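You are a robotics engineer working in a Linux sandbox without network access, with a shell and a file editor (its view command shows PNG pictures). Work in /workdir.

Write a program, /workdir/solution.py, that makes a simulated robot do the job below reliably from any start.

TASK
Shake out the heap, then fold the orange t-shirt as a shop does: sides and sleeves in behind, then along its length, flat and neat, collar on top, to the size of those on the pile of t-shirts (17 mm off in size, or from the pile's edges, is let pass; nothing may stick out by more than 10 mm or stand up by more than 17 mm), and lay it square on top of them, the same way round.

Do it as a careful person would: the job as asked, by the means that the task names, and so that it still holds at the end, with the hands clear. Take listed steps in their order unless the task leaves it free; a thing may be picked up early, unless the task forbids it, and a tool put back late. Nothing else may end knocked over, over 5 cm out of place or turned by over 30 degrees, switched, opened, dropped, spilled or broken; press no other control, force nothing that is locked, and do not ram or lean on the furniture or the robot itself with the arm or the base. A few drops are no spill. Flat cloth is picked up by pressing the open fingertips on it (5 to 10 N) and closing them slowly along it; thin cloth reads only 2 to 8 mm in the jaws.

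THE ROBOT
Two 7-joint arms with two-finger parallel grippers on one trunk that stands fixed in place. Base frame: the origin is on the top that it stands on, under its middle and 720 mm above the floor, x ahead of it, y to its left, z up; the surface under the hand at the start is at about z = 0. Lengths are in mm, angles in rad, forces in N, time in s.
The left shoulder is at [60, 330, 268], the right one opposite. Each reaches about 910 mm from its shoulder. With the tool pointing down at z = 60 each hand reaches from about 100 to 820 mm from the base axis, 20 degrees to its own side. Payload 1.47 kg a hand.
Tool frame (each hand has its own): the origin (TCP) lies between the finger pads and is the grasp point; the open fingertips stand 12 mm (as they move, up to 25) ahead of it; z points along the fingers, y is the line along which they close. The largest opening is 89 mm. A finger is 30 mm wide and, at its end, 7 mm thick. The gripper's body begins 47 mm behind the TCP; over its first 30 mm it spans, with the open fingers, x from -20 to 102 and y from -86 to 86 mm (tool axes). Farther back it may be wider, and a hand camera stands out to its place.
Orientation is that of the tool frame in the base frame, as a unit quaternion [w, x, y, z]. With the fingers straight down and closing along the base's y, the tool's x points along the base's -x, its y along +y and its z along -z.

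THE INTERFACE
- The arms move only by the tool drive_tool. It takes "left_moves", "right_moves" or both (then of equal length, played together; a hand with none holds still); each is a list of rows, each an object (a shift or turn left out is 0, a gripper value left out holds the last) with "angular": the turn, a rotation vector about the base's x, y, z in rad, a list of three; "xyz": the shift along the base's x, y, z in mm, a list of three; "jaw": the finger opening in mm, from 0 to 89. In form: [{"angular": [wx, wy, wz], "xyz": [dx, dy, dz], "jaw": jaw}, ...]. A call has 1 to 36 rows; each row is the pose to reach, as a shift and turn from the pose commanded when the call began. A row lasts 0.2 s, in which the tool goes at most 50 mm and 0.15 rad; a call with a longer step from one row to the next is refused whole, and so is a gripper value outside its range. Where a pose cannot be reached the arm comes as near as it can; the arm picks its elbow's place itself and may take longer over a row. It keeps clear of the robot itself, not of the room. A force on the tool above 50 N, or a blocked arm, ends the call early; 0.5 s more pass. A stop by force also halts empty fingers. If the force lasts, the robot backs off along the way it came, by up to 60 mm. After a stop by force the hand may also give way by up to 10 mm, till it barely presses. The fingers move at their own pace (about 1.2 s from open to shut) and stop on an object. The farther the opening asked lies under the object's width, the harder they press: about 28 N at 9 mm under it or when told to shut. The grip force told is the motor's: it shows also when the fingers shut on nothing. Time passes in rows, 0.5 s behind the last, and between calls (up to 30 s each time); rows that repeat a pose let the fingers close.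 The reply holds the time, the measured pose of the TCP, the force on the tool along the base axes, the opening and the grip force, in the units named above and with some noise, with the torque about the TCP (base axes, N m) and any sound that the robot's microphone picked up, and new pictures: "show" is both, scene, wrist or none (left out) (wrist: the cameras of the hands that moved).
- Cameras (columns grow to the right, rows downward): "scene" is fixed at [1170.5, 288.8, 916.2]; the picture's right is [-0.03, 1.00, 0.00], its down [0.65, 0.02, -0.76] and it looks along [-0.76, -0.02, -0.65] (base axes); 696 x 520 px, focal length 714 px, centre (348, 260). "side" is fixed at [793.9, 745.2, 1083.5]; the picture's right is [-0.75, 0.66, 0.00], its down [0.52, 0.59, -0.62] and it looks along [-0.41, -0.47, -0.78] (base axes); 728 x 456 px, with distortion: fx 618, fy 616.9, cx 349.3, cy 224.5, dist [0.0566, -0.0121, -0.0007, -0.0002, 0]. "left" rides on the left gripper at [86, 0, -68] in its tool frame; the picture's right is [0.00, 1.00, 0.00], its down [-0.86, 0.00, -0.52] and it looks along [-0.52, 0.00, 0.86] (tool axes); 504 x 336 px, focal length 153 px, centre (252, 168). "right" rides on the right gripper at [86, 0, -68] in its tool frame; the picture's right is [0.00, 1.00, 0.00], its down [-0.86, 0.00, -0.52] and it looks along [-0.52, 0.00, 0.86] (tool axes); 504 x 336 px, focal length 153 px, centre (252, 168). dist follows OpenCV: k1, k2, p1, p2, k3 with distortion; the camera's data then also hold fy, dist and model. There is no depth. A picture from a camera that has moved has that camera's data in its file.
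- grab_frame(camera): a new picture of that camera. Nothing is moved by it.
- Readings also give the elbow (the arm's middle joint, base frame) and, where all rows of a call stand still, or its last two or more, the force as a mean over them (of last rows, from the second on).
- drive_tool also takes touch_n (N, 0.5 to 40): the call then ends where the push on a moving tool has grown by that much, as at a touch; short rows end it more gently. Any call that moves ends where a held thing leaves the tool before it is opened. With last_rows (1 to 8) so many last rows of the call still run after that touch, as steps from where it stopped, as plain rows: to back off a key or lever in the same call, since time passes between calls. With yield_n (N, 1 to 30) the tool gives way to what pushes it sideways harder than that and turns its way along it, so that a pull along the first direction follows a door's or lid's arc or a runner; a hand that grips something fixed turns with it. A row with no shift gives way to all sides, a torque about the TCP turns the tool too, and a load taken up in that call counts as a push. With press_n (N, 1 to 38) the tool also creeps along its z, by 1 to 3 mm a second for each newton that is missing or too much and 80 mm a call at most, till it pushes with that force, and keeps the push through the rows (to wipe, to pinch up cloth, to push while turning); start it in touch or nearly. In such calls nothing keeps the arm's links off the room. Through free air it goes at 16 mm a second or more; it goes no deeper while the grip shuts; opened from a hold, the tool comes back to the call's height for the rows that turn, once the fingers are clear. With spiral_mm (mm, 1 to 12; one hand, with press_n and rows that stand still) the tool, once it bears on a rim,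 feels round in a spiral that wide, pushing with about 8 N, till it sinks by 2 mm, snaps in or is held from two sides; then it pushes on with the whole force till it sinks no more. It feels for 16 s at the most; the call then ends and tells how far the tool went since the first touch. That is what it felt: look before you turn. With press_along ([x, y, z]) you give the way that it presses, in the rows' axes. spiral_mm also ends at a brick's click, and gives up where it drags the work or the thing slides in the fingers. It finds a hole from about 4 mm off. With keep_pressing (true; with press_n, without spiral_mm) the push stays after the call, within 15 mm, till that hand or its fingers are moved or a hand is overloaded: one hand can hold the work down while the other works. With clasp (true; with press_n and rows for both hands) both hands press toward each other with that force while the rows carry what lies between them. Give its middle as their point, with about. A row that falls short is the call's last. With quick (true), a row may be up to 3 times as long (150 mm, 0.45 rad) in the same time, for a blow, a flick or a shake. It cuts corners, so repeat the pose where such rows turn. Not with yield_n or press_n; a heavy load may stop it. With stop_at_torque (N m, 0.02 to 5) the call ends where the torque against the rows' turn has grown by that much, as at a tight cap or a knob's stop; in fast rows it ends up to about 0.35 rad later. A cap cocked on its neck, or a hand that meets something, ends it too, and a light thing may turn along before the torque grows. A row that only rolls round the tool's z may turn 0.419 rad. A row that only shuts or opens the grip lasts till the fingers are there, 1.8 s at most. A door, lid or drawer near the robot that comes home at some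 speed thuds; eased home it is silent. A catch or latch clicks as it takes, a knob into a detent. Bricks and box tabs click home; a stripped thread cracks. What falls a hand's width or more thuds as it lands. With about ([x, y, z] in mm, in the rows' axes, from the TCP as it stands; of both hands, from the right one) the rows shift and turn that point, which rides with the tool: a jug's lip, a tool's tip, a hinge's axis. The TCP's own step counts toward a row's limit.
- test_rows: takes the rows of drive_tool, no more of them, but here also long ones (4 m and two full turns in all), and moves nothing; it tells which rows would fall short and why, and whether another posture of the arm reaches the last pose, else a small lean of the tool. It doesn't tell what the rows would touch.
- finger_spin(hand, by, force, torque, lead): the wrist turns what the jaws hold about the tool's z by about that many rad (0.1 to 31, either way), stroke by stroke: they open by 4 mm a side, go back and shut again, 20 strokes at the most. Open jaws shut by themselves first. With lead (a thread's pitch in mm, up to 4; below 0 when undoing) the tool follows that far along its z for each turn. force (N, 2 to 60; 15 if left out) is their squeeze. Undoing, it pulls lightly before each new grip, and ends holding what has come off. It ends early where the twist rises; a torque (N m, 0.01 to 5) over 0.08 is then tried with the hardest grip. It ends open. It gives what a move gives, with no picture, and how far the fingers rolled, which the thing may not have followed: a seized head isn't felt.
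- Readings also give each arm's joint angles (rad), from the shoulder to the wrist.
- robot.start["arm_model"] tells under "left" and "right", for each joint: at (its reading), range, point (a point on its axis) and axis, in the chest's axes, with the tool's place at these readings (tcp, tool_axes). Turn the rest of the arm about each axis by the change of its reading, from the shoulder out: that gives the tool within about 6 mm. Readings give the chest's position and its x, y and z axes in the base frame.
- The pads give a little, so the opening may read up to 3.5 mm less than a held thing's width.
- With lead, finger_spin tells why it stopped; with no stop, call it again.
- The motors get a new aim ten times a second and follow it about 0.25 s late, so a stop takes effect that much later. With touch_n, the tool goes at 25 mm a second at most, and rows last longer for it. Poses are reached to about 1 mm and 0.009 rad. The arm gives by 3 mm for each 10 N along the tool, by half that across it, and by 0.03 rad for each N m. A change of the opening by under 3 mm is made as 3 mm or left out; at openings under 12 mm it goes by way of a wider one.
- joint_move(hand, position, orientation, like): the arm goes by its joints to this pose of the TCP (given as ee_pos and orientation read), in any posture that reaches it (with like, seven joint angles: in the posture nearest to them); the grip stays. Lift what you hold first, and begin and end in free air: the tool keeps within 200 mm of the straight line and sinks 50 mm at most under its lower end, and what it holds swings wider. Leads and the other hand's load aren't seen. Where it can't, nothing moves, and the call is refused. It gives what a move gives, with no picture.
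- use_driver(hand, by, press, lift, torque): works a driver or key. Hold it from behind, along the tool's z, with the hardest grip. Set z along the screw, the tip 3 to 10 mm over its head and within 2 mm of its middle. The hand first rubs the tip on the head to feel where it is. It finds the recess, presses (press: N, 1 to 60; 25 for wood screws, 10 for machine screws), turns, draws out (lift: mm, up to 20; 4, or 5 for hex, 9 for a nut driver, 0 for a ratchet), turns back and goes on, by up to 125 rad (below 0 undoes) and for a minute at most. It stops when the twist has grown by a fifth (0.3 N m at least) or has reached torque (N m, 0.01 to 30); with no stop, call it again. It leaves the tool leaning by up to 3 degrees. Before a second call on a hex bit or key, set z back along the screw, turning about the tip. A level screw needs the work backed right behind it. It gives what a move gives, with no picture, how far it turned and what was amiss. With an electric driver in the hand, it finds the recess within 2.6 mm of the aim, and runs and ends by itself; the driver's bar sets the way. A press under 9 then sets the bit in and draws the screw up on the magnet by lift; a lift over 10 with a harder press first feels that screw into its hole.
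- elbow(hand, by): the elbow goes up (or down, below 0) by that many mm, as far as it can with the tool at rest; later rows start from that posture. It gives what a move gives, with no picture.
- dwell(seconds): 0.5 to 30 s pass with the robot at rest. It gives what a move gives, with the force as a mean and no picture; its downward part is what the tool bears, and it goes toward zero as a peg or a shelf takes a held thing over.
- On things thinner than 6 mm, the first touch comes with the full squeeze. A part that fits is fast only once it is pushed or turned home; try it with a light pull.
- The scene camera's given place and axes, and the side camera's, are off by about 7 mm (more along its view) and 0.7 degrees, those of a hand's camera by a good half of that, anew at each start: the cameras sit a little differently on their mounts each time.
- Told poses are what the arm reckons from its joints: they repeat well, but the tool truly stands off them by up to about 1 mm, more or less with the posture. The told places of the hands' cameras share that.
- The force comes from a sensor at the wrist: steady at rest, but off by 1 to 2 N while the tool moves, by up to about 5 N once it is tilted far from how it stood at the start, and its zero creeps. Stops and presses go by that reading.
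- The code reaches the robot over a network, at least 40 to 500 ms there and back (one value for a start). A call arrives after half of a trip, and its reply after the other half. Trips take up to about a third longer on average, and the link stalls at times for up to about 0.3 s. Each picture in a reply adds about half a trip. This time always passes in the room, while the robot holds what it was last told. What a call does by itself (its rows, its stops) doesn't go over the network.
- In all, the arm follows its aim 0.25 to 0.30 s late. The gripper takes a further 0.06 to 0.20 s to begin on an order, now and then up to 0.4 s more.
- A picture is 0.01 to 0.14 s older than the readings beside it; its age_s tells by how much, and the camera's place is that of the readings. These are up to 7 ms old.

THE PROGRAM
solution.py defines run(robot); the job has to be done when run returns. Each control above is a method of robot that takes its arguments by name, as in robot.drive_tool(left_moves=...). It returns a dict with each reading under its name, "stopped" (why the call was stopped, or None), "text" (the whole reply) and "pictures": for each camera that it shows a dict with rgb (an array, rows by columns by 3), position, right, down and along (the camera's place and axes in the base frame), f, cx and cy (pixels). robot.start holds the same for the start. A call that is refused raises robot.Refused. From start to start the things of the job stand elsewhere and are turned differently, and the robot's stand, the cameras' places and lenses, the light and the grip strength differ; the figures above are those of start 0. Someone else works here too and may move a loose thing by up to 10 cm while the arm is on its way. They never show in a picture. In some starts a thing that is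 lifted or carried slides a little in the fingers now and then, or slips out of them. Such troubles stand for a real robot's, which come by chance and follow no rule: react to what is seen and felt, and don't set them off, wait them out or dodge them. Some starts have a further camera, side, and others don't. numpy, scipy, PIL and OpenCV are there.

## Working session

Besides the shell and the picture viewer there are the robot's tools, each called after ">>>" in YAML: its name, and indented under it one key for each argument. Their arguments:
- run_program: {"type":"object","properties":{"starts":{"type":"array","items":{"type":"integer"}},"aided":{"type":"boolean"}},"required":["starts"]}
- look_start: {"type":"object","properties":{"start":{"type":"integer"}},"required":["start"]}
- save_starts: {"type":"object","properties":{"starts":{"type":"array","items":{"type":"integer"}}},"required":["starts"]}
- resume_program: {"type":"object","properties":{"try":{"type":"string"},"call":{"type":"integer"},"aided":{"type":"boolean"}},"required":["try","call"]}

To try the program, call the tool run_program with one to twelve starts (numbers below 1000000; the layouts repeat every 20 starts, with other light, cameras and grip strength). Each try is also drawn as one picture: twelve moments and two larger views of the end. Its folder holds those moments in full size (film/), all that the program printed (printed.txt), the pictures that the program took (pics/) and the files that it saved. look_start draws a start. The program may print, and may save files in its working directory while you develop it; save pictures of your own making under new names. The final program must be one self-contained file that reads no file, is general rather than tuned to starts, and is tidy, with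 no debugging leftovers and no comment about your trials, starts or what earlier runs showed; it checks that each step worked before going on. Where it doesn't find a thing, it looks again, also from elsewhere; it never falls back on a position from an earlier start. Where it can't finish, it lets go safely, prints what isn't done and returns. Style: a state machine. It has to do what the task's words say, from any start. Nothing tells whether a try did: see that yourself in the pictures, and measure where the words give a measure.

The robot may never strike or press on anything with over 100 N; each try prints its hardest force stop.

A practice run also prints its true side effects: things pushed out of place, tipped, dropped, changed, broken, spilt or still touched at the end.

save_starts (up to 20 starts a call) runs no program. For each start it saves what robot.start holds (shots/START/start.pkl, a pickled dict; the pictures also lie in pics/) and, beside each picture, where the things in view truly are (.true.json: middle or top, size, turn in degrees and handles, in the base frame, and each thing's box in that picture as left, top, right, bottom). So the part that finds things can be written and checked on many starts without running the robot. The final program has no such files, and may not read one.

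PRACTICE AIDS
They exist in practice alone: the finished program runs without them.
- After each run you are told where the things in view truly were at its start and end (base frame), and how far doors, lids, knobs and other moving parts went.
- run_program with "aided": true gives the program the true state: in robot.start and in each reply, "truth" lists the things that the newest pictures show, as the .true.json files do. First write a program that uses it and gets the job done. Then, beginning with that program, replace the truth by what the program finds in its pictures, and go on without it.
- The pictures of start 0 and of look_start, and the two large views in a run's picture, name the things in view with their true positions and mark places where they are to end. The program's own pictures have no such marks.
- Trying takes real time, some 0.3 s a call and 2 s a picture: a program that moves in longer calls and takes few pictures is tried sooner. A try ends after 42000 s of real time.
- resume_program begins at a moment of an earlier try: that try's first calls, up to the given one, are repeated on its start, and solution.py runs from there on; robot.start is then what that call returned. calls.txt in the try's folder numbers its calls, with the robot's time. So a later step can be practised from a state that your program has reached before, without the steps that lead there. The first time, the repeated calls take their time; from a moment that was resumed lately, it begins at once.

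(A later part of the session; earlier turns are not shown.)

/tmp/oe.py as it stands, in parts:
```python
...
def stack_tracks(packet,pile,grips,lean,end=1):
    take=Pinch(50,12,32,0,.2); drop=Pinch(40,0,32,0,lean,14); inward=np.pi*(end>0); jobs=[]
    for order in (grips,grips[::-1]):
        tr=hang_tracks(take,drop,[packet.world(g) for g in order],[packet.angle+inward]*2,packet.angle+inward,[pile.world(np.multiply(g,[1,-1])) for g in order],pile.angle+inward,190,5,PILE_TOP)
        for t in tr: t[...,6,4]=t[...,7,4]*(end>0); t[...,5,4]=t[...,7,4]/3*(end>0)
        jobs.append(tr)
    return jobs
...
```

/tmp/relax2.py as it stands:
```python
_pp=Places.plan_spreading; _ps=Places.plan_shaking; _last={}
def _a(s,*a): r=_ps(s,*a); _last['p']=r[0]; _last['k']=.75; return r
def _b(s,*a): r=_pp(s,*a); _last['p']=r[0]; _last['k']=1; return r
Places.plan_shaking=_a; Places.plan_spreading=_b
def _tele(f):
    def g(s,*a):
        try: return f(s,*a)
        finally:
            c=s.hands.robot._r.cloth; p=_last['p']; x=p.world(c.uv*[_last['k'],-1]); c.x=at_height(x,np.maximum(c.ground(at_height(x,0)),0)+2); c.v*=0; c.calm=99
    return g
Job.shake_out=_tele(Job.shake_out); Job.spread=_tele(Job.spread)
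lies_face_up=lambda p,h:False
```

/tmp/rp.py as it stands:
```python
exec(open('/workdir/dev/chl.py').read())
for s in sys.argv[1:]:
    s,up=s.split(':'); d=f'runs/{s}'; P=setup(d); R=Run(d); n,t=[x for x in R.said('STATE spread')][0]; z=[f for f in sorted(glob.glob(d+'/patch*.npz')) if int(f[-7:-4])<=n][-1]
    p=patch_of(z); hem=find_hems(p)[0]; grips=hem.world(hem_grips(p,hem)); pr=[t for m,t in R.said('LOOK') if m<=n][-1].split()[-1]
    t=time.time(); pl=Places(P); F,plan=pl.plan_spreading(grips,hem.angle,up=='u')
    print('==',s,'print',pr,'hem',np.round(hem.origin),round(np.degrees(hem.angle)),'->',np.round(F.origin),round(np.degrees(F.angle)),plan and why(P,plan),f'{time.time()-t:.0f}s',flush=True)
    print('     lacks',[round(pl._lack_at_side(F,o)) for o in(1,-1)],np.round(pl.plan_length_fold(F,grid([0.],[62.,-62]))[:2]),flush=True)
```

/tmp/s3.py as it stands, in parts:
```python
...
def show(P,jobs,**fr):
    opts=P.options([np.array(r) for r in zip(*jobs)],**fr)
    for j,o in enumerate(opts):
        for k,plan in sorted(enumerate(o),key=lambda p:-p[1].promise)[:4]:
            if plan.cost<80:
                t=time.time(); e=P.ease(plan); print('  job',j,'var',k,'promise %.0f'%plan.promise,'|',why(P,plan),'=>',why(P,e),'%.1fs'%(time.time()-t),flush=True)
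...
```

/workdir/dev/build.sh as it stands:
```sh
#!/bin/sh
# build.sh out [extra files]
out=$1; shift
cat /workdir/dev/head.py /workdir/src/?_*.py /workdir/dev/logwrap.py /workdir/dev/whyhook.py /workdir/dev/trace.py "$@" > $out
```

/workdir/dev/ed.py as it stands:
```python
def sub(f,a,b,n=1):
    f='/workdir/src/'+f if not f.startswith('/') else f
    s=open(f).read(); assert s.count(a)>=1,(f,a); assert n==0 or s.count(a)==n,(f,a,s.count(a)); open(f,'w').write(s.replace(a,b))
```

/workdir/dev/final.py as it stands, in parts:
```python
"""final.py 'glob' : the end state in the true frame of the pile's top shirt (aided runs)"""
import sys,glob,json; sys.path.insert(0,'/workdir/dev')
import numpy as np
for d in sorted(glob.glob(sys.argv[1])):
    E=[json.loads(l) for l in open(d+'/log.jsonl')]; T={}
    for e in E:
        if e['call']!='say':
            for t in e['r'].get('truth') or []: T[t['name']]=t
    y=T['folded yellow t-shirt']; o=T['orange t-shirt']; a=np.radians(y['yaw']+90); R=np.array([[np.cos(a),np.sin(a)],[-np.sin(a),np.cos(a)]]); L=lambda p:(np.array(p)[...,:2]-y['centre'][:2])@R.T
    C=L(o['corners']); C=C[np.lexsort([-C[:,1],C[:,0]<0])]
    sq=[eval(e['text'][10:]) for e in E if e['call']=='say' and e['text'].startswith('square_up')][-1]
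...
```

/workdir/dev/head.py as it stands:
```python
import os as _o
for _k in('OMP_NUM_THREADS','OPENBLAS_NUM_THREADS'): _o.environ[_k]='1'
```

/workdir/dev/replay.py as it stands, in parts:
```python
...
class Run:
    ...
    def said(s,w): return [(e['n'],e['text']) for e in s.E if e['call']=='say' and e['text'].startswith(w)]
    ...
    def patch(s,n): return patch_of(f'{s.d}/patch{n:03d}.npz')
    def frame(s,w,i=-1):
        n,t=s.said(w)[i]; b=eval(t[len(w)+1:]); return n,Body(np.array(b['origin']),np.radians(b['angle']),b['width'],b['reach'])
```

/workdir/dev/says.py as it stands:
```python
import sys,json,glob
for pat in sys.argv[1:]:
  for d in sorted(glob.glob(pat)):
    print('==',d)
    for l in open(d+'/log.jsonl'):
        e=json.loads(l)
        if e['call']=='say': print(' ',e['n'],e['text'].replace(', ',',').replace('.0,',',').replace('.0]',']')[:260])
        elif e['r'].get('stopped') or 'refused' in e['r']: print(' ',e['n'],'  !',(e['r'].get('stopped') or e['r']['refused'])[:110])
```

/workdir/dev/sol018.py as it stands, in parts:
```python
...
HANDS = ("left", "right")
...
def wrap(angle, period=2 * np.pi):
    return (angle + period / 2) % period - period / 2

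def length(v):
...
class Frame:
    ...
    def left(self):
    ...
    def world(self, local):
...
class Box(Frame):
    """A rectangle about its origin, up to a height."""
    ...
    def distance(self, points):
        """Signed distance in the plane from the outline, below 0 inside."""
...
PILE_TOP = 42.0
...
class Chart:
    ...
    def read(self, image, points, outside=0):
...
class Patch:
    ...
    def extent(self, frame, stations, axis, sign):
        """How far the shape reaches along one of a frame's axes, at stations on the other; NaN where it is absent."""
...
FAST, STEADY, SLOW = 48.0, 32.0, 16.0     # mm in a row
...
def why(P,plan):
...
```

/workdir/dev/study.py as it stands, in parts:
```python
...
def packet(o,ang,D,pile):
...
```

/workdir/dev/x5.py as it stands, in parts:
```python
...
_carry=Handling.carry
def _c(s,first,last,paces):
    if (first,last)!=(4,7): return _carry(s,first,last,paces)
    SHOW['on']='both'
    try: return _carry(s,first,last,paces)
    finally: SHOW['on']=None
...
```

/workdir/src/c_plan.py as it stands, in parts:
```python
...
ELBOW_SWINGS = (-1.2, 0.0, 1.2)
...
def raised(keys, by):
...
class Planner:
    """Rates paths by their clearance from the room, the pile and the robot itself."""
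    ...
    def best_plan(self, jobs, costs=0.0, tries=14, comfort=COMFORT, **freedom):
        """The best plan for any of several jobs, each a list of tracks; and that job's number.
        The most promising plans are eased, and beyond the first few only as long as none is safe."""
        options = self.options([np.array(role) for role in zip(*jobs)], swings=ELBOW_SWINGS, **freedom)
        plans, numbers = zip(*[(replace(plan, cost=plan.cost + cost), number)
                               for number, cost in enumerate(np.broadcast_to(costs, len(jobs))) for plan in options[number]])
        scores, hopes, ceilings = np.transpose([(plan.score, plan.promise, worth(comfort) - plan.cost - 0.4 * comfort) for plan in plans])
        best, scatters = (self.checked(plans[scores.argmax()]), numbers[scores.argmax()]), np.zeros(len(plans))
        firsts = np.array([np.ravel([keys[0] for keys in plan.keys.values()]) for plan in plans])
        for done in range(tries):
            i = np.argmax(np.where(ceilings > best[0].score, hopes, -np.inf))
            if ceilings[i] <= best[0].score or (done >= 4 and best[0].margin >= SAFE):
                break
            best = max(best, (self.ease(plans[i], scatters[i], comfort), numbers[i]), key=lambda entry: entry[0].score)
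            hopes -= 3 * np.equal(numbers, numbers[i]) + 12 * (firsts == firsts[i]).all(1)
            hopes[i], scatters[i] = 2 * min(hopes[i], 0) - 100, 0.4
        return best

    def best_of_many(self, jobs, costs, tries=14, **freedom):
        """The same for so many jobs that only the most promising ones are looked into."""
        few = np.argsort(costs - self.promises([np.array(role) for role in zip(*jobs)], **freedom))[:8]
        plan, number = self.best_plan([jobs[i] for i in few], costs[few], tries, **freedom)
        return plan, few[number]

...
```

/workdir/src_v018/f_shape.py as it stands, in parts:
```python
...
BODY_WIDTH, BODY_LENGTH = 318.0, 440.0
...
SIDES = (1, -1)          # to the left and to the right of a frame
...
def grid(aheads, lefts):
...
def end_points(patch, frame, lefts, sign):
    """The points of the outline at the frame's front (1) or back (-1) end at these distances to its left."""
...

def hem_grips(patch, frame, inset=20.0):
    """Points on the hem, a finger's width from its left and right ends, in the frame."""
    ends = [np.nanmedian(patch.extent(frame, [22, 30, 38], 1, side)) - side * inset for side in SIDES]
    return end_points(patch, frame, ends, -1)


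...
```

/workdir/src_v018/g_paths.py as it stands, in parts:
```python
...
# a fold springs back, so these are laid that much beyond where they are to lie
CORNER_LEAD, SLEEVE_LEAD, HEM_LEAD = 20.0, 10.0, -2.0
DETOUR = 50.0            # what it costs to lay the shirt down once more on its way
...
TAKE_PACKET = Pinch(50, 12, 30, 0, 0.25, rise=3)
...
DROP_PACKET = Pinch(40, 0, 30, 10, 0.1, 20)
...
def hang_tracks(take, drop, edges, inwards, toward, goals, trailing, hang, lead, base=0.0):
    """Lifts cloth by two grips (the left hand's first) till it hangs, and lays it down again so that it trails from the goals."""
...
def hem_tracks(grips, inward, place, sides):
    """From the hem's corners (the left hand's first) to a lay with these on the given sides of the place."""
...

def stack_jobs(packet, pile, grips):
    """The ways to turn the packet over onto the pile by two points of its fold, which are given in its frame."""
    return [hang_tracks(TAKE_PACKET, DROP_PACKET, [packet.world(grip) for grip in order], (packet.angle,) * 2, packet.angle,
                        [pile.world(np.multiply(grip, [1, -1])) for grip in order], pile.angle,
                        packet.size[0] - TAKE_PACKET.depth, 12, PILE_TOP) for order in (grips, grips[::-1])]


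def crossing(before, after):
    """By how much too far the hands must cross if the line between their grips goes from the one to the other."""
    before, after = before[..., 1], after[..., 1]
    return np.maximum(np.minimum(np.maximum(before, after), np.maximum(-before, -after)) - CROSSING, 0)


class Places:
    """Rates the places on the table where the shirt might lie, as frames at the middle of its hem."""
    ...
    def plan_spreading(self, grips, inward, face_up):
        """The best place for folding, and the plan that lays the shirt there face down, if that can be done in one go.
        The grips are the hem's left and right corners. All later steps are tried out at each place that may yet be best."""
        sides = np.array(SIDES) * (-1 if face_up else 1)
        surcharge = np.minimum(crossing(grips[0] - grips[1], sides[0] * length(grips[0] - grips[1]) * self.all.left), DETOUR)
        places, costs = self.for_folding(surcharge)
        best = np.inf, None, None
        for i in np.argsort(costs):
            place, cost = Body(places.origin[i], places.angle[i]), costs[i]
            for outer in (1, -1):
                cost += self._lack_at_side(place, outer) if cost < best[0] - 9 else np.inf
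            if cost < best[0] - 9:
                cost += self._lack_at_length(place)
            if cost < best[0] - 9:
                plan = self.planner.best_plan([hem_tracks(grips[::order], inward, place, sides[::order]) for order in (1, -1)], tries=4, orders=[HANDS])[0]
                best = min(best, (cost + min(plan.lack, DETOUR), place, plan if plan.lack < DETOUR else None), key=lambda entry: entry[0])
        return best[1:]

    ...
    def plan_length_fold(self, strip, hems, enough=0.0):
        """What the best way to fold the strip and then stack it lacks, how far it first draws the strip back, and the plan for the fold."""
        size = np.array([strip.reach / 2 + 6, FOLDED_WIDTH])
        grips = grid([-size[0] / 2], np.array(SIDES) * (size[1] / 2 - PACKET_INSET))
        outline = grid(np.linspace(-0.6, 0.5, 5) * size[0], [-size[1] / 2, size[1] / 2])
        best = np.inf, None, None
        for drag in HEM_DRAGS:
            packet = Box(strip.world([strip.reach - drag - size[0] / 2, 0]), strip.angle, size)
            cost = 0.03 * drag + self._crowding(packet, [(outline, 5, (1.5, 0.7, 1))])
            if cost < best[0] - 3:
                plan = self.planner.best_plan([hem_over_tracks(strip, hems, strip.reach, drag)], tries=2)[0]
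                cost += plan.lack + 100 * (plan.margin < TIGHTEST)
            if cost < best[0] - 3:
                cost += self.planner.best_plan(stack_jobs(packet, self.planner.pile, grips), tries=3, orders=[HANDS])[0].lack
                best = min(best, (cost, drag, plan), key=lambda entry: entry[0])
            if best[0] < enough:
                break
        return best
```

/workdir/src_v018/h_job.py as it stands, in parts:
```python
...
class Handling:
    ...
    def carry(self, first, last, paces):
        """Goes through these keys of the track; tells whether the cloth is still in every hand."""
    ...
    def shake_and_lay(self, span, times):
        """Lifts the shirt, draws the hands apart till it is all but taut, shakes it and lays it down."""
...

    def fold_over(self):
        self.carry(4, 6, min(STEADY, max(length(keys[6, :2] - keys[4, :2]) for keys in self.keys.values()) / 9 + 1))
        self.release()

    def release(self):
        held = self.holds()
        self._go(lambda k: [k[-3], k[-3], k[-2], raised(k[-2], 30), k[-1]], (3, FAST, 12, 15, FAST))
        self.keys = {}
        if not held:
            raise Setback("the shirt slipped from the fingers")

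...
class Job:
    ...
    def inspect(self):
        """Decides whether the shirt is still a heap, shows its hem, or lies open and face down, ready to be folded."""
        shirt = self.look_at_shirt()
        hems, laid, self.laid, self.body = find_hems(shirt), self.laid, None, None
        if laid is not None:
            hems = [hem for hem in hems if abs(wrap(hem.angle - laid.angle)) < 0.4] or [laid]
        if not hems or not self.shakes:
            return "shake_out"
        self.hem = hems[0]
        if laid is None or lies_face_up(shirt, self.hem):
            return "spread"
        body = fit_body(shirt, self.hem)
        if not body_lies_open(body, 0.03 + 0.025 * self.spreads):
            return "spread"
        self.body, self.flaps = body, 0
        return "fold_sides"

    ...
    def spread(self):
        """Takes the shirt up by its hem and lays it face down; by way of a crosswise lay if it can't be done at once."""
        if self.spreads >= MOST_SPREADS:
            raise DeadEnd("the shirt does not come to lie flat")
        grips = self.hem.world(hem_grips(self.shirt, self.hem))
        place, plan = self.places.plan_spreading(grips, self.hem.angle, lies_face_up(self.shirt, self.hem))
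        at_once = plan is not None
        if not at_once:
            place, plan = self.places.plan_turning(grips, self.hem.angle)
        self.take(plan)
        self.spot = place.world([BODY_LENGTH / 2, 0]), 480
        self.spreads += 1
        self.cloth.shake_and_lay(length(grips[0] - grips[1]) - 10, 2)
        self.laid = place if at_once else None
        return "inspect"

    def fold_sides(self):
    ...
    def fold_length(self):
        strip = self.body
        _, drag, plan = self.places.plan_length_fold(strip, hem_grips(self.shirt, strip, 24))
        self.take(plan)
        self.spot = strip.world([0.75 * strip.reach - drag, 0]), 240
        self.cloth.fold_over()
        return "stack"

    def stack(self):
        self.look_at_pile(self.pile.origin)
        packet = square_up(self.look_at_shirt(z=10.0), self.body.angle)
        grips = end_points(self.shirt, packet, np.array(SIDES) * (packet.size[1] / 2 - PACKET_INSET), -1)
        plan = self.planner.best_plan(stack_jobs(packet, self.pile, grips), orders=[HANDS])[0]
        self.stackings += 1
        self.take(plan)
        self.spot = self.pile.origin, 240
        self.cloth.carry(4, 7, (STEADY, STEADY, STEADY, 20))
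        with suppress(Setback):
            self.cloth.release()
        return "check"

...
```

```bash
cd /workdir && cat > /tmp/e1.py <<'E'
exec(open('/workdir/dev/ed.py').read())
s=open('/workdir/src/g_paths.py').read()
a=s.index('def stack_jobs('); b=s.index('def crossing(')
s=s[:a]+'''def stack_tracks(packet, pile, grips, drop):
    """Turns the packet over onto the pile by two points of its fold, given in its frame; the hands leave over its middle."""
    tracks = hang_tracks(TAKE_PACKET, drop, packet.world(grips), (packet.angle,) * 2, packet.angle, pile.world(grips * [1, -1]),
                         pile.angle, packet.size[0] - TAKE_PACKET.depth, 12, PILE_TOP)
    for keys in tracks:
        keys[-1, :2] += 50 * pile.ahead
    return tracks


'''+s[b:]
open('/workdir/src/g_paths.py','w').write(s)
sub('g_paths.py','''                cost += self.planner.best_plan(stack_jobs(packet, self.planner.pile, grips), tries=3, orders=[HANDS])[0].lack
''','''                cost += self.plan_stacking(packet, grips, 3).lack
''')
sub('g_paths.py','''            if best[0] < enough:
                break
        return best
''','''            if best[0] < enough:
                break
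        return best

    def plan_stacking(self, packet, grips, tries=14):
        """The hands are leant no more than they must, since the packet hangs askew from leaning hands.
        Where room is scarce they smooth the fold for a shorter way."""
        pile, across = self.planner.pile, packet.left[1] - self.planner.pile.left[1]
        orders = [order for order in (1, -1) if order * across > -0.3]
        choices = list(itertools.product(orders, (0.0, 9.0, 18.0)))
        jobs = [stack_tracks(packet, pile, grips[::order], replace(DROP_PACKET, start=spared, tuck=DROP_PACKET.tuck - spared))
                for order, spared in choices]
        return self.planner.best_plan(jobs, [0.7 * spared for _, spared in choices], tries, 5.0, orders=[HANDS])[0]
''')
sub('g_paths.py','CORNER_LEAD, SLEEVE_LEAD, HEM_LEAD = 20.0, 10.0, -2.0','CORNER_LEAD, SLEEVE_LEAD, HEM_LEAD = 27.0, 10.0, -2.0')
sub('h_job.py','plan = self.planner.best_plan(stack_jobs(packet, self.pile, grips), orders=[HANDS])[0]','plan = self.places.plan_stacking(packet, grips)')
sub('h_job.py','''        self.cloth.carry(4, 7, (STEADY, STEADY, STEADY, 20))
        with suppress(Setback):
            self.cloth.release()
''','''        self.cloth.hang_and_lay()
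        with suppress(Setback):
            self.cloth.release()
''')
sub('h_job.py','''    def fold_over(self):''','''    def hang_and_lay(self):
        """Lets the packet come to rest, clear of the pile, before it is lowered onto it."""
        self.keys = {hand: np.insert(keys, 6, [raised(keys[6], 35)] * 6, 0) for hand, keys in self.keys.items()}
        self.carry(4, 13, (STEADY, STEADY) + (20,) * 8)

    def fold_over(self):''')
sub('h_job.py','raised(k[-2], 30), k[-1]], (3, FAST, 12, 15, FAST))','raised(k[-2], 45), k[-1]], (3, FAST, 12, 15, FAST))')
sub('h_job.py','''        if laid is not None:
            hems = [hem for hem in hems if abs(wrap(hem.angle - laid.angle)) < 0.4] or [laid]
''','''        if laid is not None and shirt.area > 0.65 * BODY_WIDTH * BODY_LENGTH:
            hems = [hem for hem in hems if abs(wrap(hem.angle - laid.angle)) < 0.4] or [laid]
''')
sub('h_job.py','''        self.cloth.shake_and_lay(length(grips[0] - grips[1]) - 10, 2)
        self.laid = place if at_once else None
''','''        self.laid = place if at_once else None
        self.cloth.shake_and_lay(length(grips[0] - grips[1]) - 10, 2)
''')
sub('h_job.py','grips = self.hem.world(hem_grips(self.shirt, self.hem))','grips = self.hem.world(hem_grips(self.shirt, self.hem, 20 + np.arange(0, 100, 10), self.planner.pile))')
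sub('h_job.py','hem_grips(self.shirt, strip, 24)','hem_grips(self.shirt, strip, np.array([24, 34, 44]), self.planner.pile)')
sub('f_shape.py','''def hem_grips(patch, frame, inset=20.0):
    """Points on the hem, a finger's width from its left and right ends, in the frame."""
    ends = [np.nanmedian(patch.extent(frame, [22, 30, 38], 1, side)) - side * inset for side in SIDES]
    return end_points(patch, frame, ends, -1)
''','''def hem_grips(patch, frame, insets, pile):
    """Two points on the hem, in the frame: in from its left and right ends by the first of the insets that is clear of the pile."""
    lefts = []
    for side in SIDES:
        choices = np.nanmedian(patch.extent(frame, [22, 30, 38], 1, side)) - side * insets
        lefts.append(choices[np.argmax(pile.distance(frame.world(grid([-5, 25], choices))).reshape(-1, 2).min(1) > 21)])
    return end_points(patch, frame, lefts, -1)
''')
E
python3 /tmp/e1.py; sed -i '/_stack_jobs=stack_jobs/d; /^_plf=/,$d' dev/x5.py; python3 - <<'E'
s=open('/workdir/dev/x5.py').read()
s=s.replace("if (first,last)!=(4,7): return _carry(s,first,last,paces)","if last<10: return _carry(s,first,last,paces)")
open('/workdir/dev/x5.py','w').write(s)
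E
cat > /tmp/t5.py <<'E'
exec(open('/workdir/dev/chl.py').read())
np.set_printoptions(precision=2,suppress=True,linewidth=200)
for s in sys.argv[1:]:
    R=Run('runs/018_start'+s); P=R.P; n=R.said('STATE stack')[0][0]
    b=eval([t for m,t in R.said('square_up') if m>=n][2][10:]); packet=Box(np.array(b['origin']),np.radians(b['angle']),np.array(b['size']))
    grips=grid([-packet.size[0]/2],np.array(SIDES)*(packet.size[1]/2-28))
    t=time.time(); p=Places(P).plan_stacking(packet,grips); print(s,why(P,p),f'{time.time()-t:.0f}s','slide',length(p.keys['left'][-2,:2]-p.keys['left'][-3,:2]).round(),np.array([k[[1,6,7],4:6].ravel() for k in p.keys.values()]).ravel(),flush=True)
E
(python3 /tmp/t5.py 153 148 140 141 142 150 > /tmp/o1 2>&1 &  python3 /tmp/t5.py 157 144 147 152 158 > /tmp/o2; wait; cat /tmp/o1 /tmp/o2)
```

```text
153 -0/20 lr q2 [-0.7 -0.2] r:self -2@9.0 arms 3@5.2 33s slide 2.0 [ 0.25  0.44  0.13  0.4  -0.05  0.4  -0.22  0.37  0.08  0.37  0.13  0.37]
148 4/7 lr q2 [-0.6  0.8] r:room 4@4.8 arms 4@5.5 9s slide 20.0 [ 0.23  0.33  0.07  0.35 -0.06  0.01  0.22 -0.2  -0.15 -0.16 -0.08 -0.41]
140 6/2 lr q2 [-0.   0.1]  2s slide 20.0 [ 0.25  0.19 -0.    0.18 -0.1   0.18  0.25 -0.18  0.   -0.18 -0.1  -0.18]
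141 4/6 lr q2 [0.1 1. ] r:room 4@9.8 6s slide 20.0 [ 0.25  0.28 -0.01  0.22 -0.1   0.21  0.25 -0.08 -0.26 -0.19  0.05 -0.47]
142 5/4 lr q2 [0.1 0.1]  7s slide 20.0 [-0.25  0.23  0.08  0.24 -0.01  0.38 -0.25 -0.23  0.01 -0.43  0.01 -0.41]
150 3/7 lr q2 [-0.   0.5] r:room 3@9.8 6s slide 20.0 [ 0.25  0.24  0.    0.38  0.11  0.2   0.25 -0.22 -0.27 -0.09  0.07 -0.33]
157 4/9 lr q2 [-0.6  0.1]  10s slide 20.0 [ 0.28  0.24 -0.03  0.27  0.02  0.47  0.15 -0.23 -0.16 -0.3   0.04 -0.52]
144 3/5 lr q2 [-0.6  0.7] r:room 3@9.8 arms 4@5.6 9s slide 20.0 [ 0.25  0.18 -0.    0.18  0.01  0.22  0.25 -0.17 -0.   -0.19 -0.02 -0.27]
147 3/1 lr q2 [0.1 0.1] arms 3@3.2 3s slide 20.0 [ 0.24 -0.26  0.05 -0.25 -0.09 -0.27  0.26  0.23 -0.07  0.27 -0.15  0.25]
152 0/6 lr q2 [-0.1  0.8] r:room 0@10.0 12s slide 20.0 [ 0.24  0.26  0.02  0.29 -0.1   0.25  0.25 -0.23 -0.23 -0.23 -0.01 -0.56]
158 5/2 lr q2 [-0.   0.1]  3s slide 20.0 [ 0.25  0.24 -0.    0.26 -0.1   0.24  0.25 -0.24  0.   -0.23 -0.1  -0.24]
```

```bash
cd /workdir && (timeout 560 python3 /tmp/rp.py 018_start146:u 018_start153:u 018_start158:u > /tmp/o1 2>&1 & timeout 560 python3 /tmp/rp.py 018_start152:u 018_start157:u 018_start142:u > /tmp/o2 2>&1; wait; cat /tmp/o1 /tmp/o2); grep -h "PLAN" <(python3 dev/says.py runs/018_start152 | head -12) | cut -c1-150
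```

```text
Traceback (most recent call last):
  File "/tmp/rp.py", line 4, in <module>
    p=patch_of(z); hem=find_hems(p)[0]; grips=hem.world(hem_grips(p,hem)); pr=[t for m,t in R.said('LOOK') if m<=n][-1].split()[-1]
                                                        ~~~~~~~~~^^^^^^^
TypeError: hem_grips() missing 2 required positional arguments: 'insets' and 'pile'
Traceback (most recent call last):
  File "/tmp/rp.py", line 4, in <module>
    p=patch_of(z); hem=find_hems(p)[0]; grips=hem.world(hem_grips(p,hem)); pr=[t for m,t in R.said('LOOK') if m<=n][-1].split()[-1]
                                                        ~~~~~~~~~^^^^^^^
TypeError: hem_grips() missing 2 required positional arguments: 'insets' and 'pile'
  23 PLAN 6/11 lr  from [[431,-3],[627,-31]] to [[81,43],[419,-152]] lean/pitch [[0,-0,0,-0],[0,-0,0,-0]]
```

```bash
cd /workdir && sed -i 's/hem_grips(p,hem)/hem_grips(p,hem,20+np.arange(0,100,10),P.pile)/' /tmp/rp.py; (timeout 560 python3 /tmp/rp.py 018_start146:u 018_start153:u 018_start158:u > /tmp/o1 2>&1 & timeout 560 python3 /tmp/rp.py 018_start152:u 018_start157:u 018_start142:u > /tmp/o2 2>&1; wait; cat /tmp/o1 /tmp/o2)
```

```text
== 018_start146 print 70 hem [373. 115.] -126 -> [518. -99.] 144 None 323s
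     lacks [0, 1] [7. 0.]
== 018_start152 print 0 hem [345. 153.] -118 -> [495.  44.] 168 None 481s
     lacks [0, 0] [ 12. 200.]
```

```bash
cd /workdir && cat > /tmp/e1.py <<'E'
exec(open('/workdir/dev/ed.py').read())
sub('c_plan.py','zip(*jobs)], swings=ELBOW_SWINGS, **freedom)\n        plans','zip(*jobs)], **freedom)\n        plans')
sub('c_plan.py','costs[few], tries, **freedom)','costs[few], tries, swings=ELBOW_SWINGS, **freedom)')
sub('g_paths.py','''                plan = self.planner.best_plan([hem_tracks(grips[::order], inward, place, sides[::order]) for order in (1, -1)], tries=4, orders=[HANDS])[0]
''','''                jobs = [hem_tracks(grips[::order], inward, place, sides[::order]) for order in (1, -1)]
                plan = self.planner.best_plan(jobs, tries=4, orders=[HANDS], swings=ELBOW_SWINGS)[0]
''')
sub('g_paths.py','tries, 5.0, orders=[HANDS])[0]','tries, 5.0, orders=[HANDS], swings=ELBOW_SWINGS)[0]')
E
python3 /tmp/e1.py; cat > /tmp/rp2.py <<'E'
exec(open('/workdir/dev/chl.py').read())
def timed(cls,name,show):
    f=getattr(cls,name)
    def g(s,*a,**k):
        t=time.time(); r=f(s,*a,**k); print('   ',name,show(a,r),f'{time.time()-t:.0f}s',flush=True); return r
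    setattr(cls,name,g)
timed(Places,'_lack_at_side',lambda a,r:(a[0].origin.round(),round(np.degrees(a[0].angle)),a[1],round(r)))
timed(Places,'_lack_at_length',lambda a,r:round(r))
timed(Places,'for_folding',lambda a,r:np.sort(r[1]).round())
bp=Planner.best_plan
def bp2(s,*a,**k):
    t=time.time(); r=bp(s,*a,**k)
    if k.get('tries')==4: print('      lay',why(s,r[0]),f'{time.time()-t:.0f}s',flush=True)
    return r
Planner.best_plan=bp2
exec(open('/tmp/rp.py').read().split('\n',1)[1])
E
(timeout 400 python3 /tmp/rp2.py 018_start146:u > /tmp/o1 2>&1 & timeout 400 python3 /tmp/rp2.py 018_start152:d > /tmp/o2 2>&1; wait; cut -c1-170 /tmp/o1 | head -70; cut -c1-170 /tmp/o2 | tail -32)
```

```text
    for_folding [ 65.  69.  69.  69.  70.  76.  76.  78.  82.  83.  84.  86.  86.  87.
  88.  88.  88.  89.  91.  92.  93.  93.  93.  95.  96.  96.  97.  99.
 100. 101. 102. 103. 105. 109. 112. 113.] 2s
    _lack_at_side (array([518., -99.]), 144, 1, 0) 0s
    _lack_at_side (array([518., -99.]), 144, -1, 1) 4s
    _lack_at_length 0 9s
      lay -6/137 lr q2 [-0.  -0.7] r:joint -4@9.0 r:room -6@7.0 r:finger -6@7.0 8s
    _lack_at_side (array([159., 275.]), 282, 1, 100) 3s
    _lack_at_side (array([159., 290.]), 282, 1, 100) 3s
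    _lack_at_side (array([ 503., -132.]), 138, 1, 0) 0s
    _lack_at_side (array([ 503., -132.]), 138, -1, 100) 3s
    _lack_at_side (array([516., -80.]), 150, 1, 0) 0s
    _lack_at_side (array([516., -80.]), 150, -1, 0) 2s
    _lack_at_length 0 10s
      lay -6/136 lr q2 [0.  0.6] r:finger -6@7.0 11s
    _lack_at_side (array([425.,  60.]), 180, 1, 28) 3s
    _lack_at_side (array([425.,  60.]), 180, -1, 13) 3s
    _lack_at_side (array([ 518., -117.]), 138, 1, 0) 0s
    _lack_at_side (array([ 518., -117.]), 138, -1, 100) 3s
    _lack_at_side (array([511., -59.]), 156, 1, 0) 0s
    _lack_at_side (array([511., -59.]), 156, -1, 1) 1s
    _lack_at_length 0 18s
      lay 11/136 lr q2 [0.  0.6]  4s
    _lack_at_side (array([361., 224.]), 204, 1, 100) 4s
    _lack_at_side (array([375., 136.]), 192, 1, 100) 3s
    _lack_at_side (array([235., 205.]), 270, 1, 100) 3s
    _lack_at_side (array([288., 174.]), 264, 1, 100) 3s
    _lack_at_side (array([474., -23.]), 162, 1, 0) 0s
    _lack_at_side (array([474., -23.]), 162, -1, 1) 3s
    _lack_at_length 3 42s
      lay 5/139 lr q2 [0.  0.3]  15s
    _lack_at_side (array([197., 159.]), 276, 1, 100) 4s
    _lack_at_side (array([380.,  60.]), 180, 1, 100) 4s
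    _lack_at_side (array([235., 250.]), 270, 1, 100) 4s
    _lack_at_side (array([338., 249.]), 216, 1, 100) 4s
    _lack_at_side (array([174., 215.]), 282, 1, 100) 3s
    _lack_at_side (array([270., -41.]), 120, 1, 5) 4s
    _lack_at_side (array([270., -41.]), 120, -1, 20) 3s
    _lack_at_side (array([454.,  22.]), 174, 1, 0) 1s
    _lack_at_side (array([454.,  22.]), 174, -1, 3) 3s
    _lack_at_length 2 41s
      lay 11/136 lr q2 [0.  0.8]  5s
    _lack_at_side (array([204., 155.]), 282, 1, 100) 1s
    _lack_at_side (array([228., 219.]), 264, 1, 100) 3s
    _lack_at_side (array([338.,  66.]), 144, 1, 100) 3s
    _lack_at_side (array([219., 215.]), 282, 1, 100) 2s
    _lack_at_side (array([295., 205.]), 270, 1, 100) 2s
    _lack_at_side (array([375.,  76.]), 192, 1, 100) 4s
    _lack_at_side (array([361., 164.]), 204, 1, 100) 4s
    _lack_at_side (array([458., -39.]), 144, 1, 0) 2s
    _lack_at_side (array([458., -39.]), 144, -1, 100) 2s
    _lack_at_side (array([456.,  -5.]), 150, 1, 5) 4s
    _lack_at_side (array([456.,  -5.]), 150, -1, 100) 3s
    _lack_at_side (array([122., 314.]), 288, 1, 100) 3s
    _lack_at_side (array([243., 144.]), 264, 1, 100) 2s
    _lack_at_side (array([289.,  17.]), 126, 1, 100) 3s
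    _lack_at_side (array([352., 298.]), 228, 1, 100) 3s
== 018_start146 print 70 hem [373. 115.] -126 -> [518. -99.] 144 None 279s
    _lack_at_side (array([518., -99.]), 144, 1, 0) 0s
    _lack_at_side (array([518., -99.]), 144, -1, 1) 3s
     lacks [0, 1] [7. 0.]
    for_folding [10. 13. 14. 14. 14. 15. 17. 18. 18. 24. 25. 29. 29. 30. 31. 33. 34. 37.
 37. 38. 38. 39. 39. 39. 41. 42. 42. 42. 43. 45. 46. 48. 48. 49. 50. 55.] 3s
    _lack_at_side (array([383., 327.]), 222, 1, 100) 3s
    _lack_at_side (array([383., 327.]), 222, -1, 100) 4s
    _lack_at_length 186 36s
      lay -60/1 lr q2 [-0. -0.] l:self -17@6.4 l:room -60@6.9 r:room -36@6.0 9s
    _lack_at_side (array([367., 343.]), 228, 1, 100) 4s
    _lack_at_side (array([367., 343.]), 228, -1, 100) 4s
    _lack_at_length 184 35s
      lay -60/1 lr q2 [-0. -0.] l:self -19@6.6 l:room -60@6.9 r:room -34@6.0 10s
    _lack_at_side (array([495.,  44.]), 168, 1, 0) 0s
    _lack_at_side (array([495.,  44.]), 168, -1, 0) 1s
    _lack_at_length 0 22s
      lay 10/3 lr q2 [0.  0.1]  6s
== 018_start152 print 0 hem [345. 153.] -118 -> [495.  44.] 168 10/3 lr q2 [0.  0.1]  137s
    _lack_at_side (array([495.,  44.]), 168, 1, 0) 0s
    _lack_at_side (array([495.,  44.]), 168, -1, 0) 1s
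     lacks [0, 0] [15. 70.]
```

```bash
cd /workdir && dev/build.sh /tmp/sol.py dev/xlib.py dev/xtra.py dev/x5.py /tmp/relax2.py && (timeout 570 python3 dev/mock.py /tmp/sol.py 51 > /tmp/o1 2>&1 & timeout 400 python3 /tmp/rp2.py 018_start146:d > /tmp/o2 2>&1; wait; grep -v "square_up\|LOOK\|fit_" /tmp/o1 | cut -c1-160 | tail -32; cut -c1-170 /tmp/o2 | tail -22)
```

```text
=== start 51
shake_out: the shirt slipped from the fingers
Not done well: the shirt is folded, but it lies 44 mm off the pile's edges, and its size is not that of the others.
=== 51: t=217 active=59 real=286 worst=(15, 'arms', 111) on pile: [ -82. -111.] [98. 92.] neck [ 97. -17.]
 46. 46. 46. 47. 49. 50. 51. 53. 55. 58. 59. 61. 62. 62. 68. 69. 77. 77.] 3s
    _lack_at_side (array([518., -99.]), 144, 1, 0) 0s
    _lack_at_side (array([518., -99.]), 144, -1, 1) 3s
    _lack_at_length 0 8s
      lay -11/1 lr q2 [0. 0.] r:finger -11@7.0 5s
    _lack_at_side (array([ 503., -132.]), 138, 1, 0) 0s
    _lack_at_side (array([ 503., -132.]), 138, -1, 100) 2s
    _lack_at_side (array([516., -80.]), 150, 1, 0) 0s
    _lack_at_side (array([516., -80.]), 150, -1, 0) 1s
    _lack_at_length 0 8s
      lay -5/2 lr q2 [0.  0.8] r:room 3@6.1 r:finger -5@7.0 10s
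    _lack_at_side (array([425.,  60.]), 180, 1, 28) 3s
    _lack_at_side (array([ 518., -117.]), 138, 1, 0) 0s
    _lack_at_side (array([ 518., -117.]), 138, -1, 100) 3s
    _lack_at_side (array([511., -59.]), 156, 1, 0) 0s
    _lack_at_side (array([511., -59.]), 156, -1, 1) 1s
    _lack_at_length 0 17s
      lay 12/1 lr q2 [0. 0.]  2s
== 018_start146 print 70 hem [373. 115.] -126 -> [511. -59.] 156 12/1 lr q2 [0. 0.]  66s
    _lack_at_side (array([511., -59.]), 156, 1, 0) 0s
    _lack_at_side (array([511., -59.]), 156, -1, 1) 1s
     lacks [0, 1] [ 8. 70.]
```

```bash
cd /workdir && dev/build.sh solution.py dev/xlib.py dev/xtra.py dev/x5.py && cp solution.py dev/sol019.py && rm -rf src_v019 && cp -r src src_v019 && python3 -c "import ast;ast.parse(open('solution.py').read())"
```

```text
(no output)
```

>>> run_program:
  starts: [163,164,165,166,168,169,171,172,173,174,177,179]
  aided: true

```text
start 163: the program ran to its end; ended at 426 s after 158 calls; force stops 0; side effects: none; picture: runs/019_start163/film.png
truly, at the start (base frame, mm): orange t-shirt middle [400.0, 286.0, 32.0], its own corners (two of the hem, then the upper outer ends) [[406.0, 207.0, 1.0], [396.0, 279.0, 1.0], [497.0, 338.0, 1.0], [324.0, 229.0, 1.0]], the middle of its top edge [420.0, 370.0, 5.0], 21% lying open; folded yellow t-shirt middle [405.0, 4.0, 31.0], turned 0.0 degrees; folded grey t-shirt middle [414.0, 14.0, 10.0], turned -2.0 degrees
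truly, at the end (base frame, mm): orange t-shirt middle [403.0, -4.0, 56.0], its own corners (two of the hem, then the upper outer ends) [[374.0, 79.0, 48.0], [433.0, 66.0, 49.0], [469.0, 17.0, 58.0], [391.0, 44.0, 70.0]], the middle of its top edge [421.0, 124.0, 43.0], 29% lying open
The shirt lies folded on the pile.

start 164: the program ran to its end; ended at 430 s after 134 calls; force stops 0; side effects: none; picture: runs/019_start164/film.png
truly, at the start (base frame, mm): orange t-shirt middle [443.0, 93.0, 32.0], its own corners (two of the hem, then the upper outer ends) [[381.0, 44.0, 1.0], [436.0, 92.0, 1.0], [541.0, 41.0, 1.0], [354.0, 125.0, 1.0]], the middle of its top edge [525.0, 123.0, 5.0], 21% lying open; folded yellow t-shirt middle [220.0, -87.0, 31.0], turned -24.0 degrees; folded grey t-shirt middle [231.0, -79.0, 10.0], turned -26.0 degrees; apple middle [316.0, 609.0, 79.0], turned 13.0 degrees; apple middle [383.0, 681.0, 78.0], turned -82.0 degrees; apple middle [455.0, 748.0, 76.0], turned 144.0 degrees; apple middle [248.0, 677.0, 76.0], turned 154.0 degrees; apple middle [318.0, 746.0, 78.0], turned -31.0 degrees
truly, at the end (base frame, mm): orange t-shirt middle [212.0, -98.0, 56.0], its own corners (two of the hem, then the upper outer ends) [[198.0, 0.0, 47.0], [278.0, -50.0, 52.0], [281.0, -74.0, 59.0], [176.0, -72.0, 50.0]], the middle of its top edge [237.0, 21.0, 45.0], 30% lying open
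Not done well: the shirt is folded, but a part of it sticks out.

start 165: the program ran to its end; ended at 712 s after 205 calls; force stops 0; side effects: none; picture: runs/019_start165/film.png
truly, at the start (base frame, mm): orange t-shirt middle [548.0, -10.0, 32.0], its own corners (two of the hem, then the upper outer ends) [[510.0, -79.0, 1.0], [542.0, -13.0, 1.0], [658.0, -20.0, 1.0], [454.0, -15.0, 1.0]], the middle of its top edge [612.0, 49.0, 5.0], 20% lying open; folded yellow t-shirt middle [368.0, -212.0, 31.0], turned -37.0 degrees; folded grey t-shirt middle [378.0, -204.0, 10.0], turned -39.0 degrees; apple middle [458.0, 468.0, 79.0], turned 13.0 degrees; apple middle [390.0, 535.0, 76.0], turned 154.0 degrees; apple middle [525.0, 540.0, 78.0], turned -82.0 degrees
truly, at the end (base frame, mm): orange t-shirt middle [232.0, 8.0, 10.0], its own corners (two of the hem, then the upper outer ends) [[389.0, 224.0, 9.0], [68.0, 229.0, 2.0], [112.0, -115.0, 21.0], [403.0, -97.0, 45.0]], the middle of its top edge [244.0, -173.0, 2.0], 84% lying open; apple middle [458.0, 468.0, 79.0], turned 13.0 degrees; folded yellow t-shirt middle [368.0, -212.0, 31.0], turned -37.0 degrees; date stamp middle [269.0, 650.0, 339.0], turned 45.0 degrees
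spread: the hands have no room to take the shirt there
spread: the fingertips find nothing to press on
spread: the fingertips find nothing to press on
spread: the fingertips find nothing to press on
spread: the fingertips find nothing to press on
spread: the fingertips find nothing to press on
spread: the fingertips find nothing to press on
spread: the right arm can't get there (it found no way there; nothing moved)
spread: the fingertips find nothing to press on
Not done: the shirt is not spread out, folded or laid on the pile.

start 166: the program ran to its end; ended at 399 s after 137 calls; force stops 0; side effects: none; picture: runs/019_start166/film.png
truly, at the start (base frame, mm): orange t-shirt middle [412.0, 58.0, 32.0], its own corners (two of the hem, then the upper outer ends) [[366.0, -7.0, 1.0], [405.0, 54.0, 1.0], [520.0, 35.0, 1.0], [317.0, 62.0, 1.0]], the middle of its top edge [482.0, 109.0, 5.0], 21% lying open; folded yellow t-shirt middle [244.0, -190.0, 31.0], turned -53.0 degrees; folded grey t-shirt middle [261.0, -195.0, 10.0], turned -55.0 degrees; apple middle [316.0, 538.0, 79.0], turned 13.0 degrees
truly, at the end (base frame, mm): orange t-shirt middle [236.0, -195.0, 56.0], its own corners (two of the hem, then the upper outer ends) [[282.0, -117.0, 47.0], [292.0, -176.0, 48.0], [293.0, -208.0, 65.0], [247.0, -174.0, 65.0]], the middle of its top edge [337.0, -127.0, 43.0], 29% lying open
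The shirt lies folded on the pile.

start 168: the program ran to its end; ended at 417 s after 136 calls; force stops 0; side effects: none; picture: runs/019_start168/film.png
truly, at the start (base frame, mm): orange t-shirt middle [519.0, 0.0, 32.0], its own corners (two of the hem, then the upper outer ends) [[472.0, -64.0, 1.0], [512.0, -3.0, 1.0], [627.0, -25.0, 1.0], [425.0, 7.0, 1.0]], the middle of its top edge [590.0, 50.0, 5.0], 21% lying open; folded yellow t-shirt middle [276.0, -172.0, 31.0], turned -12.0 degrees; folded grey t-shirt middle [287.0, -167.0, 10.0], turned -15.0 degrees; apple middle [387.0, 538.0, 79.0], turned 13.0 degrees
truly, at the end (base frame, mm): orange t-shirt middle [269.0, -180.0, 56.0], its own corners (two of the hem, then the upper outer ends) [[235.0, -73.0, 48.0], [338.0, -133.0, 57.0], [276.0, -136.0, 72.0], [273.0, -175.0, 61.0]], the middle of its top edge [258.0, -61.0, 43.0], 29% lying open
The shirt lies folded on the pile.

start 169: the program ran to its end; ended at 391 s after 135 calls; force stops 0; side effects: none; picture: runs/019_start169/film.png
truly, at the start (base frame, mm): orange t-shirt middle [485.0, 63.0, 32.0], its own corners (two of the hem, then the upper outer ends) [[427.0, 9.0, 1.0], [477.0, 62.0, 1.0], [587.0, 20.0, 1.0], [393.0, 86.0, 1.0]], the middle of its top edge [563.0, 101.0, 5.0], 21% lying open; folded yellow t-shirt middle [270.0, -174.0, 31.0], turned -50.0 degrees; folded grey t-shirt middle [286.0, -178.0, 10.0], turned -53.0 degrees; apple middle [387.0, 538.0, 79.0], turned 13.0 degrees
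truly, at the end (base frame, mm): orange t-shirt middle [262.0, -182.0, 56.0], its own corners (two of the hem, then the upper outer ends) [[293.0, -111.0, 46.0], [354.0, -177.0, 46.0], [282.0, -154.0, 63.0], [260.0, -155.0, 56.0]], the middle of its top edge [346.0, -91.0, 43.0], 29% lying open
The shirt lies folded on the pile.

start 171: the program ran to its end; ended at 412 s after 136 calls; force stops 0; side effects: none; picture: runs/019_start171/film.png
truly, at the start (base frame, mm): orange t-shirt middle [450.0, 73.0, 32.0], its own corners (two of the hem, then the upper outer ends) [[392.0, 19.0, 1.0], [443.0, 71.0, 1.0], [551.0, 27.0, 1.0], [359.0, 98.0, 1.0]], the middle of its top edge [530.0, 108.0, 5.0], 21% lying open; folded yellow t-shirt middle [269.0, -192.0, 31.0], turned -74.0 degrees; folded grey t-shirt middle [277.0, -194.0, 10.0], turned -76.0 degrees; apple middle [387.0, 538.0, 79.0], turned 13.0 degrees
truly, at the end (base frame, mm): orange t-shirt middle [252.0, -199.0, 58.0], its own corners (two of the hem, then the upper outer ends) [[329.0, -168.0, 51.0], [335.0, -214.0, 47.0], [279.0, -139.0, 65.0], [259.0, -189.0, 60.0]], the middle of its top edge [364.0, -161.0, 43.0], 26% lying open
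Not done well: the shirt is folded, but it lies 19 mm off the pile's edges, and its size is not that of the others.

start 172: the program ran to its end; ended at 385 s after 138 calls; force stops 0; side effects: none; picture: runs/019_start172/film.png
truly, at the start (base frame, mm): orange t-shirt middle [526.0, -9.0, 32.0], its own corners (two of the hem, then the upper outer ends) [[477.0, -72.0, 1.0], [519.0, -12.0, 1.0], [633.0, -38.0, 1.0], [432.0, 1.0, 1.0]], the middle of its top edge [599.0, 38.0, 5.0], 20% lying open; folded yellow t-shirt middle [277.0, -159.0, 31.0], turned -68.0 degrees; folded grey t-shirt middle [285.0, -160.0, 10.0], turned -71.0 degrees; apple middle [387.0, 538.0, 79.0], turned 13.0 degrees
truly, at the end (base frame, mm): orange t-shirt middle [269.0, -166.0, 57.0], its own corners (two of the hem, then the upper outer ends) [[348.0, -119.0, 46.0], [344.0, -182.0, 48.0], [314.0, -180.0, 71.0], [282.0, -161.0, 50.0]], the middle of its top edge [380.0, -118.0, 43.0], 28% lying open
The shirt lies folded on the pile.

start 173: the program ran to its end; ended at 314 s after 127 calls; force stops 0; side effects: none; picture: runs/019_start173/film.png
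truly, at the start (base frame, mm): orange t-shirt middle [532.0, -255.0, 32.0], its own corners (two of the hem, then the upper outer ends) [[454.0, -270.0, 1.0], [525.0, -253.0, 1.0], [593.0, -347.0, 1.0], [468.0, -186.0, 1.0]], the middle of its top edge [618.0, -268.0, 5.0], 20% lying open; folded yellow t-shirt middle [268.0, -253.0, 31.0], turned -87.0 degrees; folded grey t-shirt middle [281.0, -259.0, 10.0], turned -89.0 degrees
truly, at the end (base frame, mm): orange t-shirt middle [363.0, -67.0, 9.0], its own corners (two of the hem, then the upper outer ends) [[124.0, -165.0, 45.0], [292.0, 25.0, 2.0], [586.0, -159.0, 9.0], [256.0, 68.0, 4.0]], the middle of its top edge [506.0, 34.0, 3.0], 53% lying open
truly, parts that move: top apple tray slides from 0 (shut) to 336 (open) mm: 0 at the start, 0 to 0 on the way, 0 at the end
spread: the shirt slipped from the fingers
shake_out: the heap does not come open
Not done: the shirt is not spread out, folded or laid on the pile.

start 174: the program ran to its end; ended at 1267 s after 540 calls; force stops 0; side effects: wash tee on the floor; picture: runs/019_start174/film.png
truly, at the start (base frame, mm): orange t-shirt middle [459.0, 12.0, 32.0], its own corners (two of the hem, then the upper outer ends) [[392.0, -29.0, 1.0], [452.0, 12.0, 1.0], [549.0, -51.0, 1.0], [374.0, 54.0, 1.0]], the middle of its top edge [544.0, 32.0, 5.0], 20% lying open; folded yellow t-shirt middle [225.0, -164.0, 31.0], turned -39.0 degrees; folded grey t-shirt middle [237.0, -157.0, 10.0], turned -42.0 degrees; apple middle [316.0, 538.0, 79.0], turned 13.0 degrees; apple middle [383.0, 611.0, 78.0], turned -82.0 degrees
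truly, at the end (base frame, mm): orange t-shirt middle [579.0, 178.0, -703.0], its own corners (two of the hem, then the upper outer ends) [[533.0, 307.0, -718.0], [695.0, 177.0, -718.0], [568.0, 44.0, -707.0], [525.0, 230.0, -668.0]], the middle of its top edge [497.0, 214.0, -700.0], 34% lying open
shake_out: the hands have no room to take the shirt there
shake_out: the hands have no room to take the shirt there
shake_out: the hands have no room to take the shirt there
shake_out: the hands have no room to take the shirt there
shake_out: the hands have no room to take the shirt there
shake_out: the hands have no room to take the shirt there
shake_out: the hands have no room to take the shirt there
shake_out: the hands have no room to take the shirt there
shake_out: the hands have no room to take the shirt there
Not done: the shirt is not spread out, folded or laid on the pile.

start 177: the program ran to its end; ended at 351 s after 136 calls; force stops 0; side effects: none; picture: runs/019_start177/film.png
truly, at the start (base frame, mm): orange t-shirt middle [447.0, 31.0, 32.0], its own corners (two of the hem, then the upper outer ends) [[400.0, -33.0, 1.0], [440.0, 28.0, 1.0], [555.0, 5.0, 1.0], [353.0, 38.0, 1.0]], the middle of its top edge [519.0, 81.0, 5.0], 20% lying open; folded yellow t-shirt middle [200.0, -139.0, 31.0], turned -28.0 degrees; folded grey t-shirt middle [210.0, -129.0, 10.0], turned -31.0 degrees
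truly, at the end (base frame, mm): orange t-shirt middle [191.0, -152.0, 57.0], its own corners (two of the hem, then the upper outer ends) [[164.0, -65.0, 54.0], [244.0, -127.0, 48.0], [267.0, -142.0, 56.0], [187.0, -114.0, 47.0]], the middle of its top edge [237.0, -28.0, 43.0], 30% lying open
The shirt lies folded on the pile.

start 179: the program ran to its end; ended at 373 s after 137 calls; force stops 0; side effects: none; picture: runs/019_start179/film.png
truly, at the start (base frame, mm): orange t-shirt middle [581.0, -48.0, 32.0], its own corners (two of the hem, then the upper outer ends) [[517.0, -95.0, 1.0], [573.0, -49.0, 1.0], [676.0, -103.0, 1.0], [492.0, -14.0, 1.0]], the middle of its top edge [663.0, -21.0, 5.0], 21% lying open; folded yellow t-shirt middle [318.0, -224.0, 31.0], turned -51.0 degrees; folded grey t-shirt middle [334.0, -228.0, 10.0], turned -53.0 degrees; apple middle [458.0, 468.0, 79.0], turned 13.0 degrees; apple middle [390.0, 535.0, 76.0], turned 154.0 degrees
truly, at the end (base frame, mm): orange t-shirt middle [303.0, -229.0, 57.0], its own corners (two of the hem, then the upper outer ends) [[325.0, -147.0, 44.0], [369.0, -209.0, 51.0], [355.0, -238.0, 53.0], [293.0, -185.0, 55.0]], the middle of its top edge [396.0, -153.0, 43.0], 29% lying open; apple middle [458.0, 468.0, 79.0], turned 13.0 degrees
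The shirt lies folded on the pile.
```

```bash
cd /workdir && python3 dev/final.py 'runs/019_*' | cut -c1-200; python3 dev/endv.py view/a.png 4 runs/019_start{163,164,166,168,169,171,172,177,179} 2>&1 | tail -2
```

```text
019_start163  corners [[103, 96], [104, -77], [-100, 97], [-109, -84]] neck [119.  -4.] top 78.0 | seen [3. 8.] 0.2 [235. 190.]
019_start164  corners [[82, 111], [108, -79], [-113, 87], [-105, -87]] neck [106.  28.] top 75.0 | seen [-1.  9.] 1.1 [228. 191.]
019_start165  corners [[172, 505], [361, 246], [106, 27], [-126, 285]] neck [-43. 123.] top 76.0 | seen [-1.  2.] 1.8 [216. 180.]
019_start166  corners [[94, 100], [110, -82], [-101, 86], [-104, -85]] neck [113.  -6.] top 80.0 | seen [0. 4.] 0.0 [229. 190.]
019_start168  corners [[98, 107], [100, -82], [-110, 85], [-101, -93]] neck [105.  41.] top 79.0 | seen [-2.  8.] 2.7 [222. 194.]
019_start169  corners [[102, 94], [100, -96], [-111, 80], [-107, -86]] neck [112.  15.] top 78.0 | seen [-2.  0.] 1.0 [228. 188.]
019_start171  corners [[89, 83], [94, -85], [-104, 79], [-107, -88]] neck [100.   4.] top 83.0 | seen [-9. -2.] -0.4 [224. 168.]
019_start172  corners [[104, 87], [103, -89], [-95, 87], [-108, -89]] neck [111.  -1.] top 82.0 | seen [ 3. -2.] -1.4 [226. 177.]
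019_start173  corners [[283, 252], [321, 67], [-6, 319], [-140, 80]] neck [253. 274.] top 45.0 | seen [-3. -1.] 1.5 [216. 177.]
019_start174  corners [[412, 46], [635, -29], [366, -139], [512, -193]] neck [465.  26.] top -655.0 | seen [-4. -0.] 1.1 [214. 176.]
019_start177  corners [[108, 89], [112, -79], [-109, 81], [-103, -86]] neck [115.  19.] top 79.0 | seen [-4.  3.] 1.2 [237. 183.]
019_start179  corners [[89, 104], [103, -84], [-108, 83], [-114, -77]] neck [107.   6.] top 79.0 | seen [-3.  7.] 2.4 [225. 188.]
```

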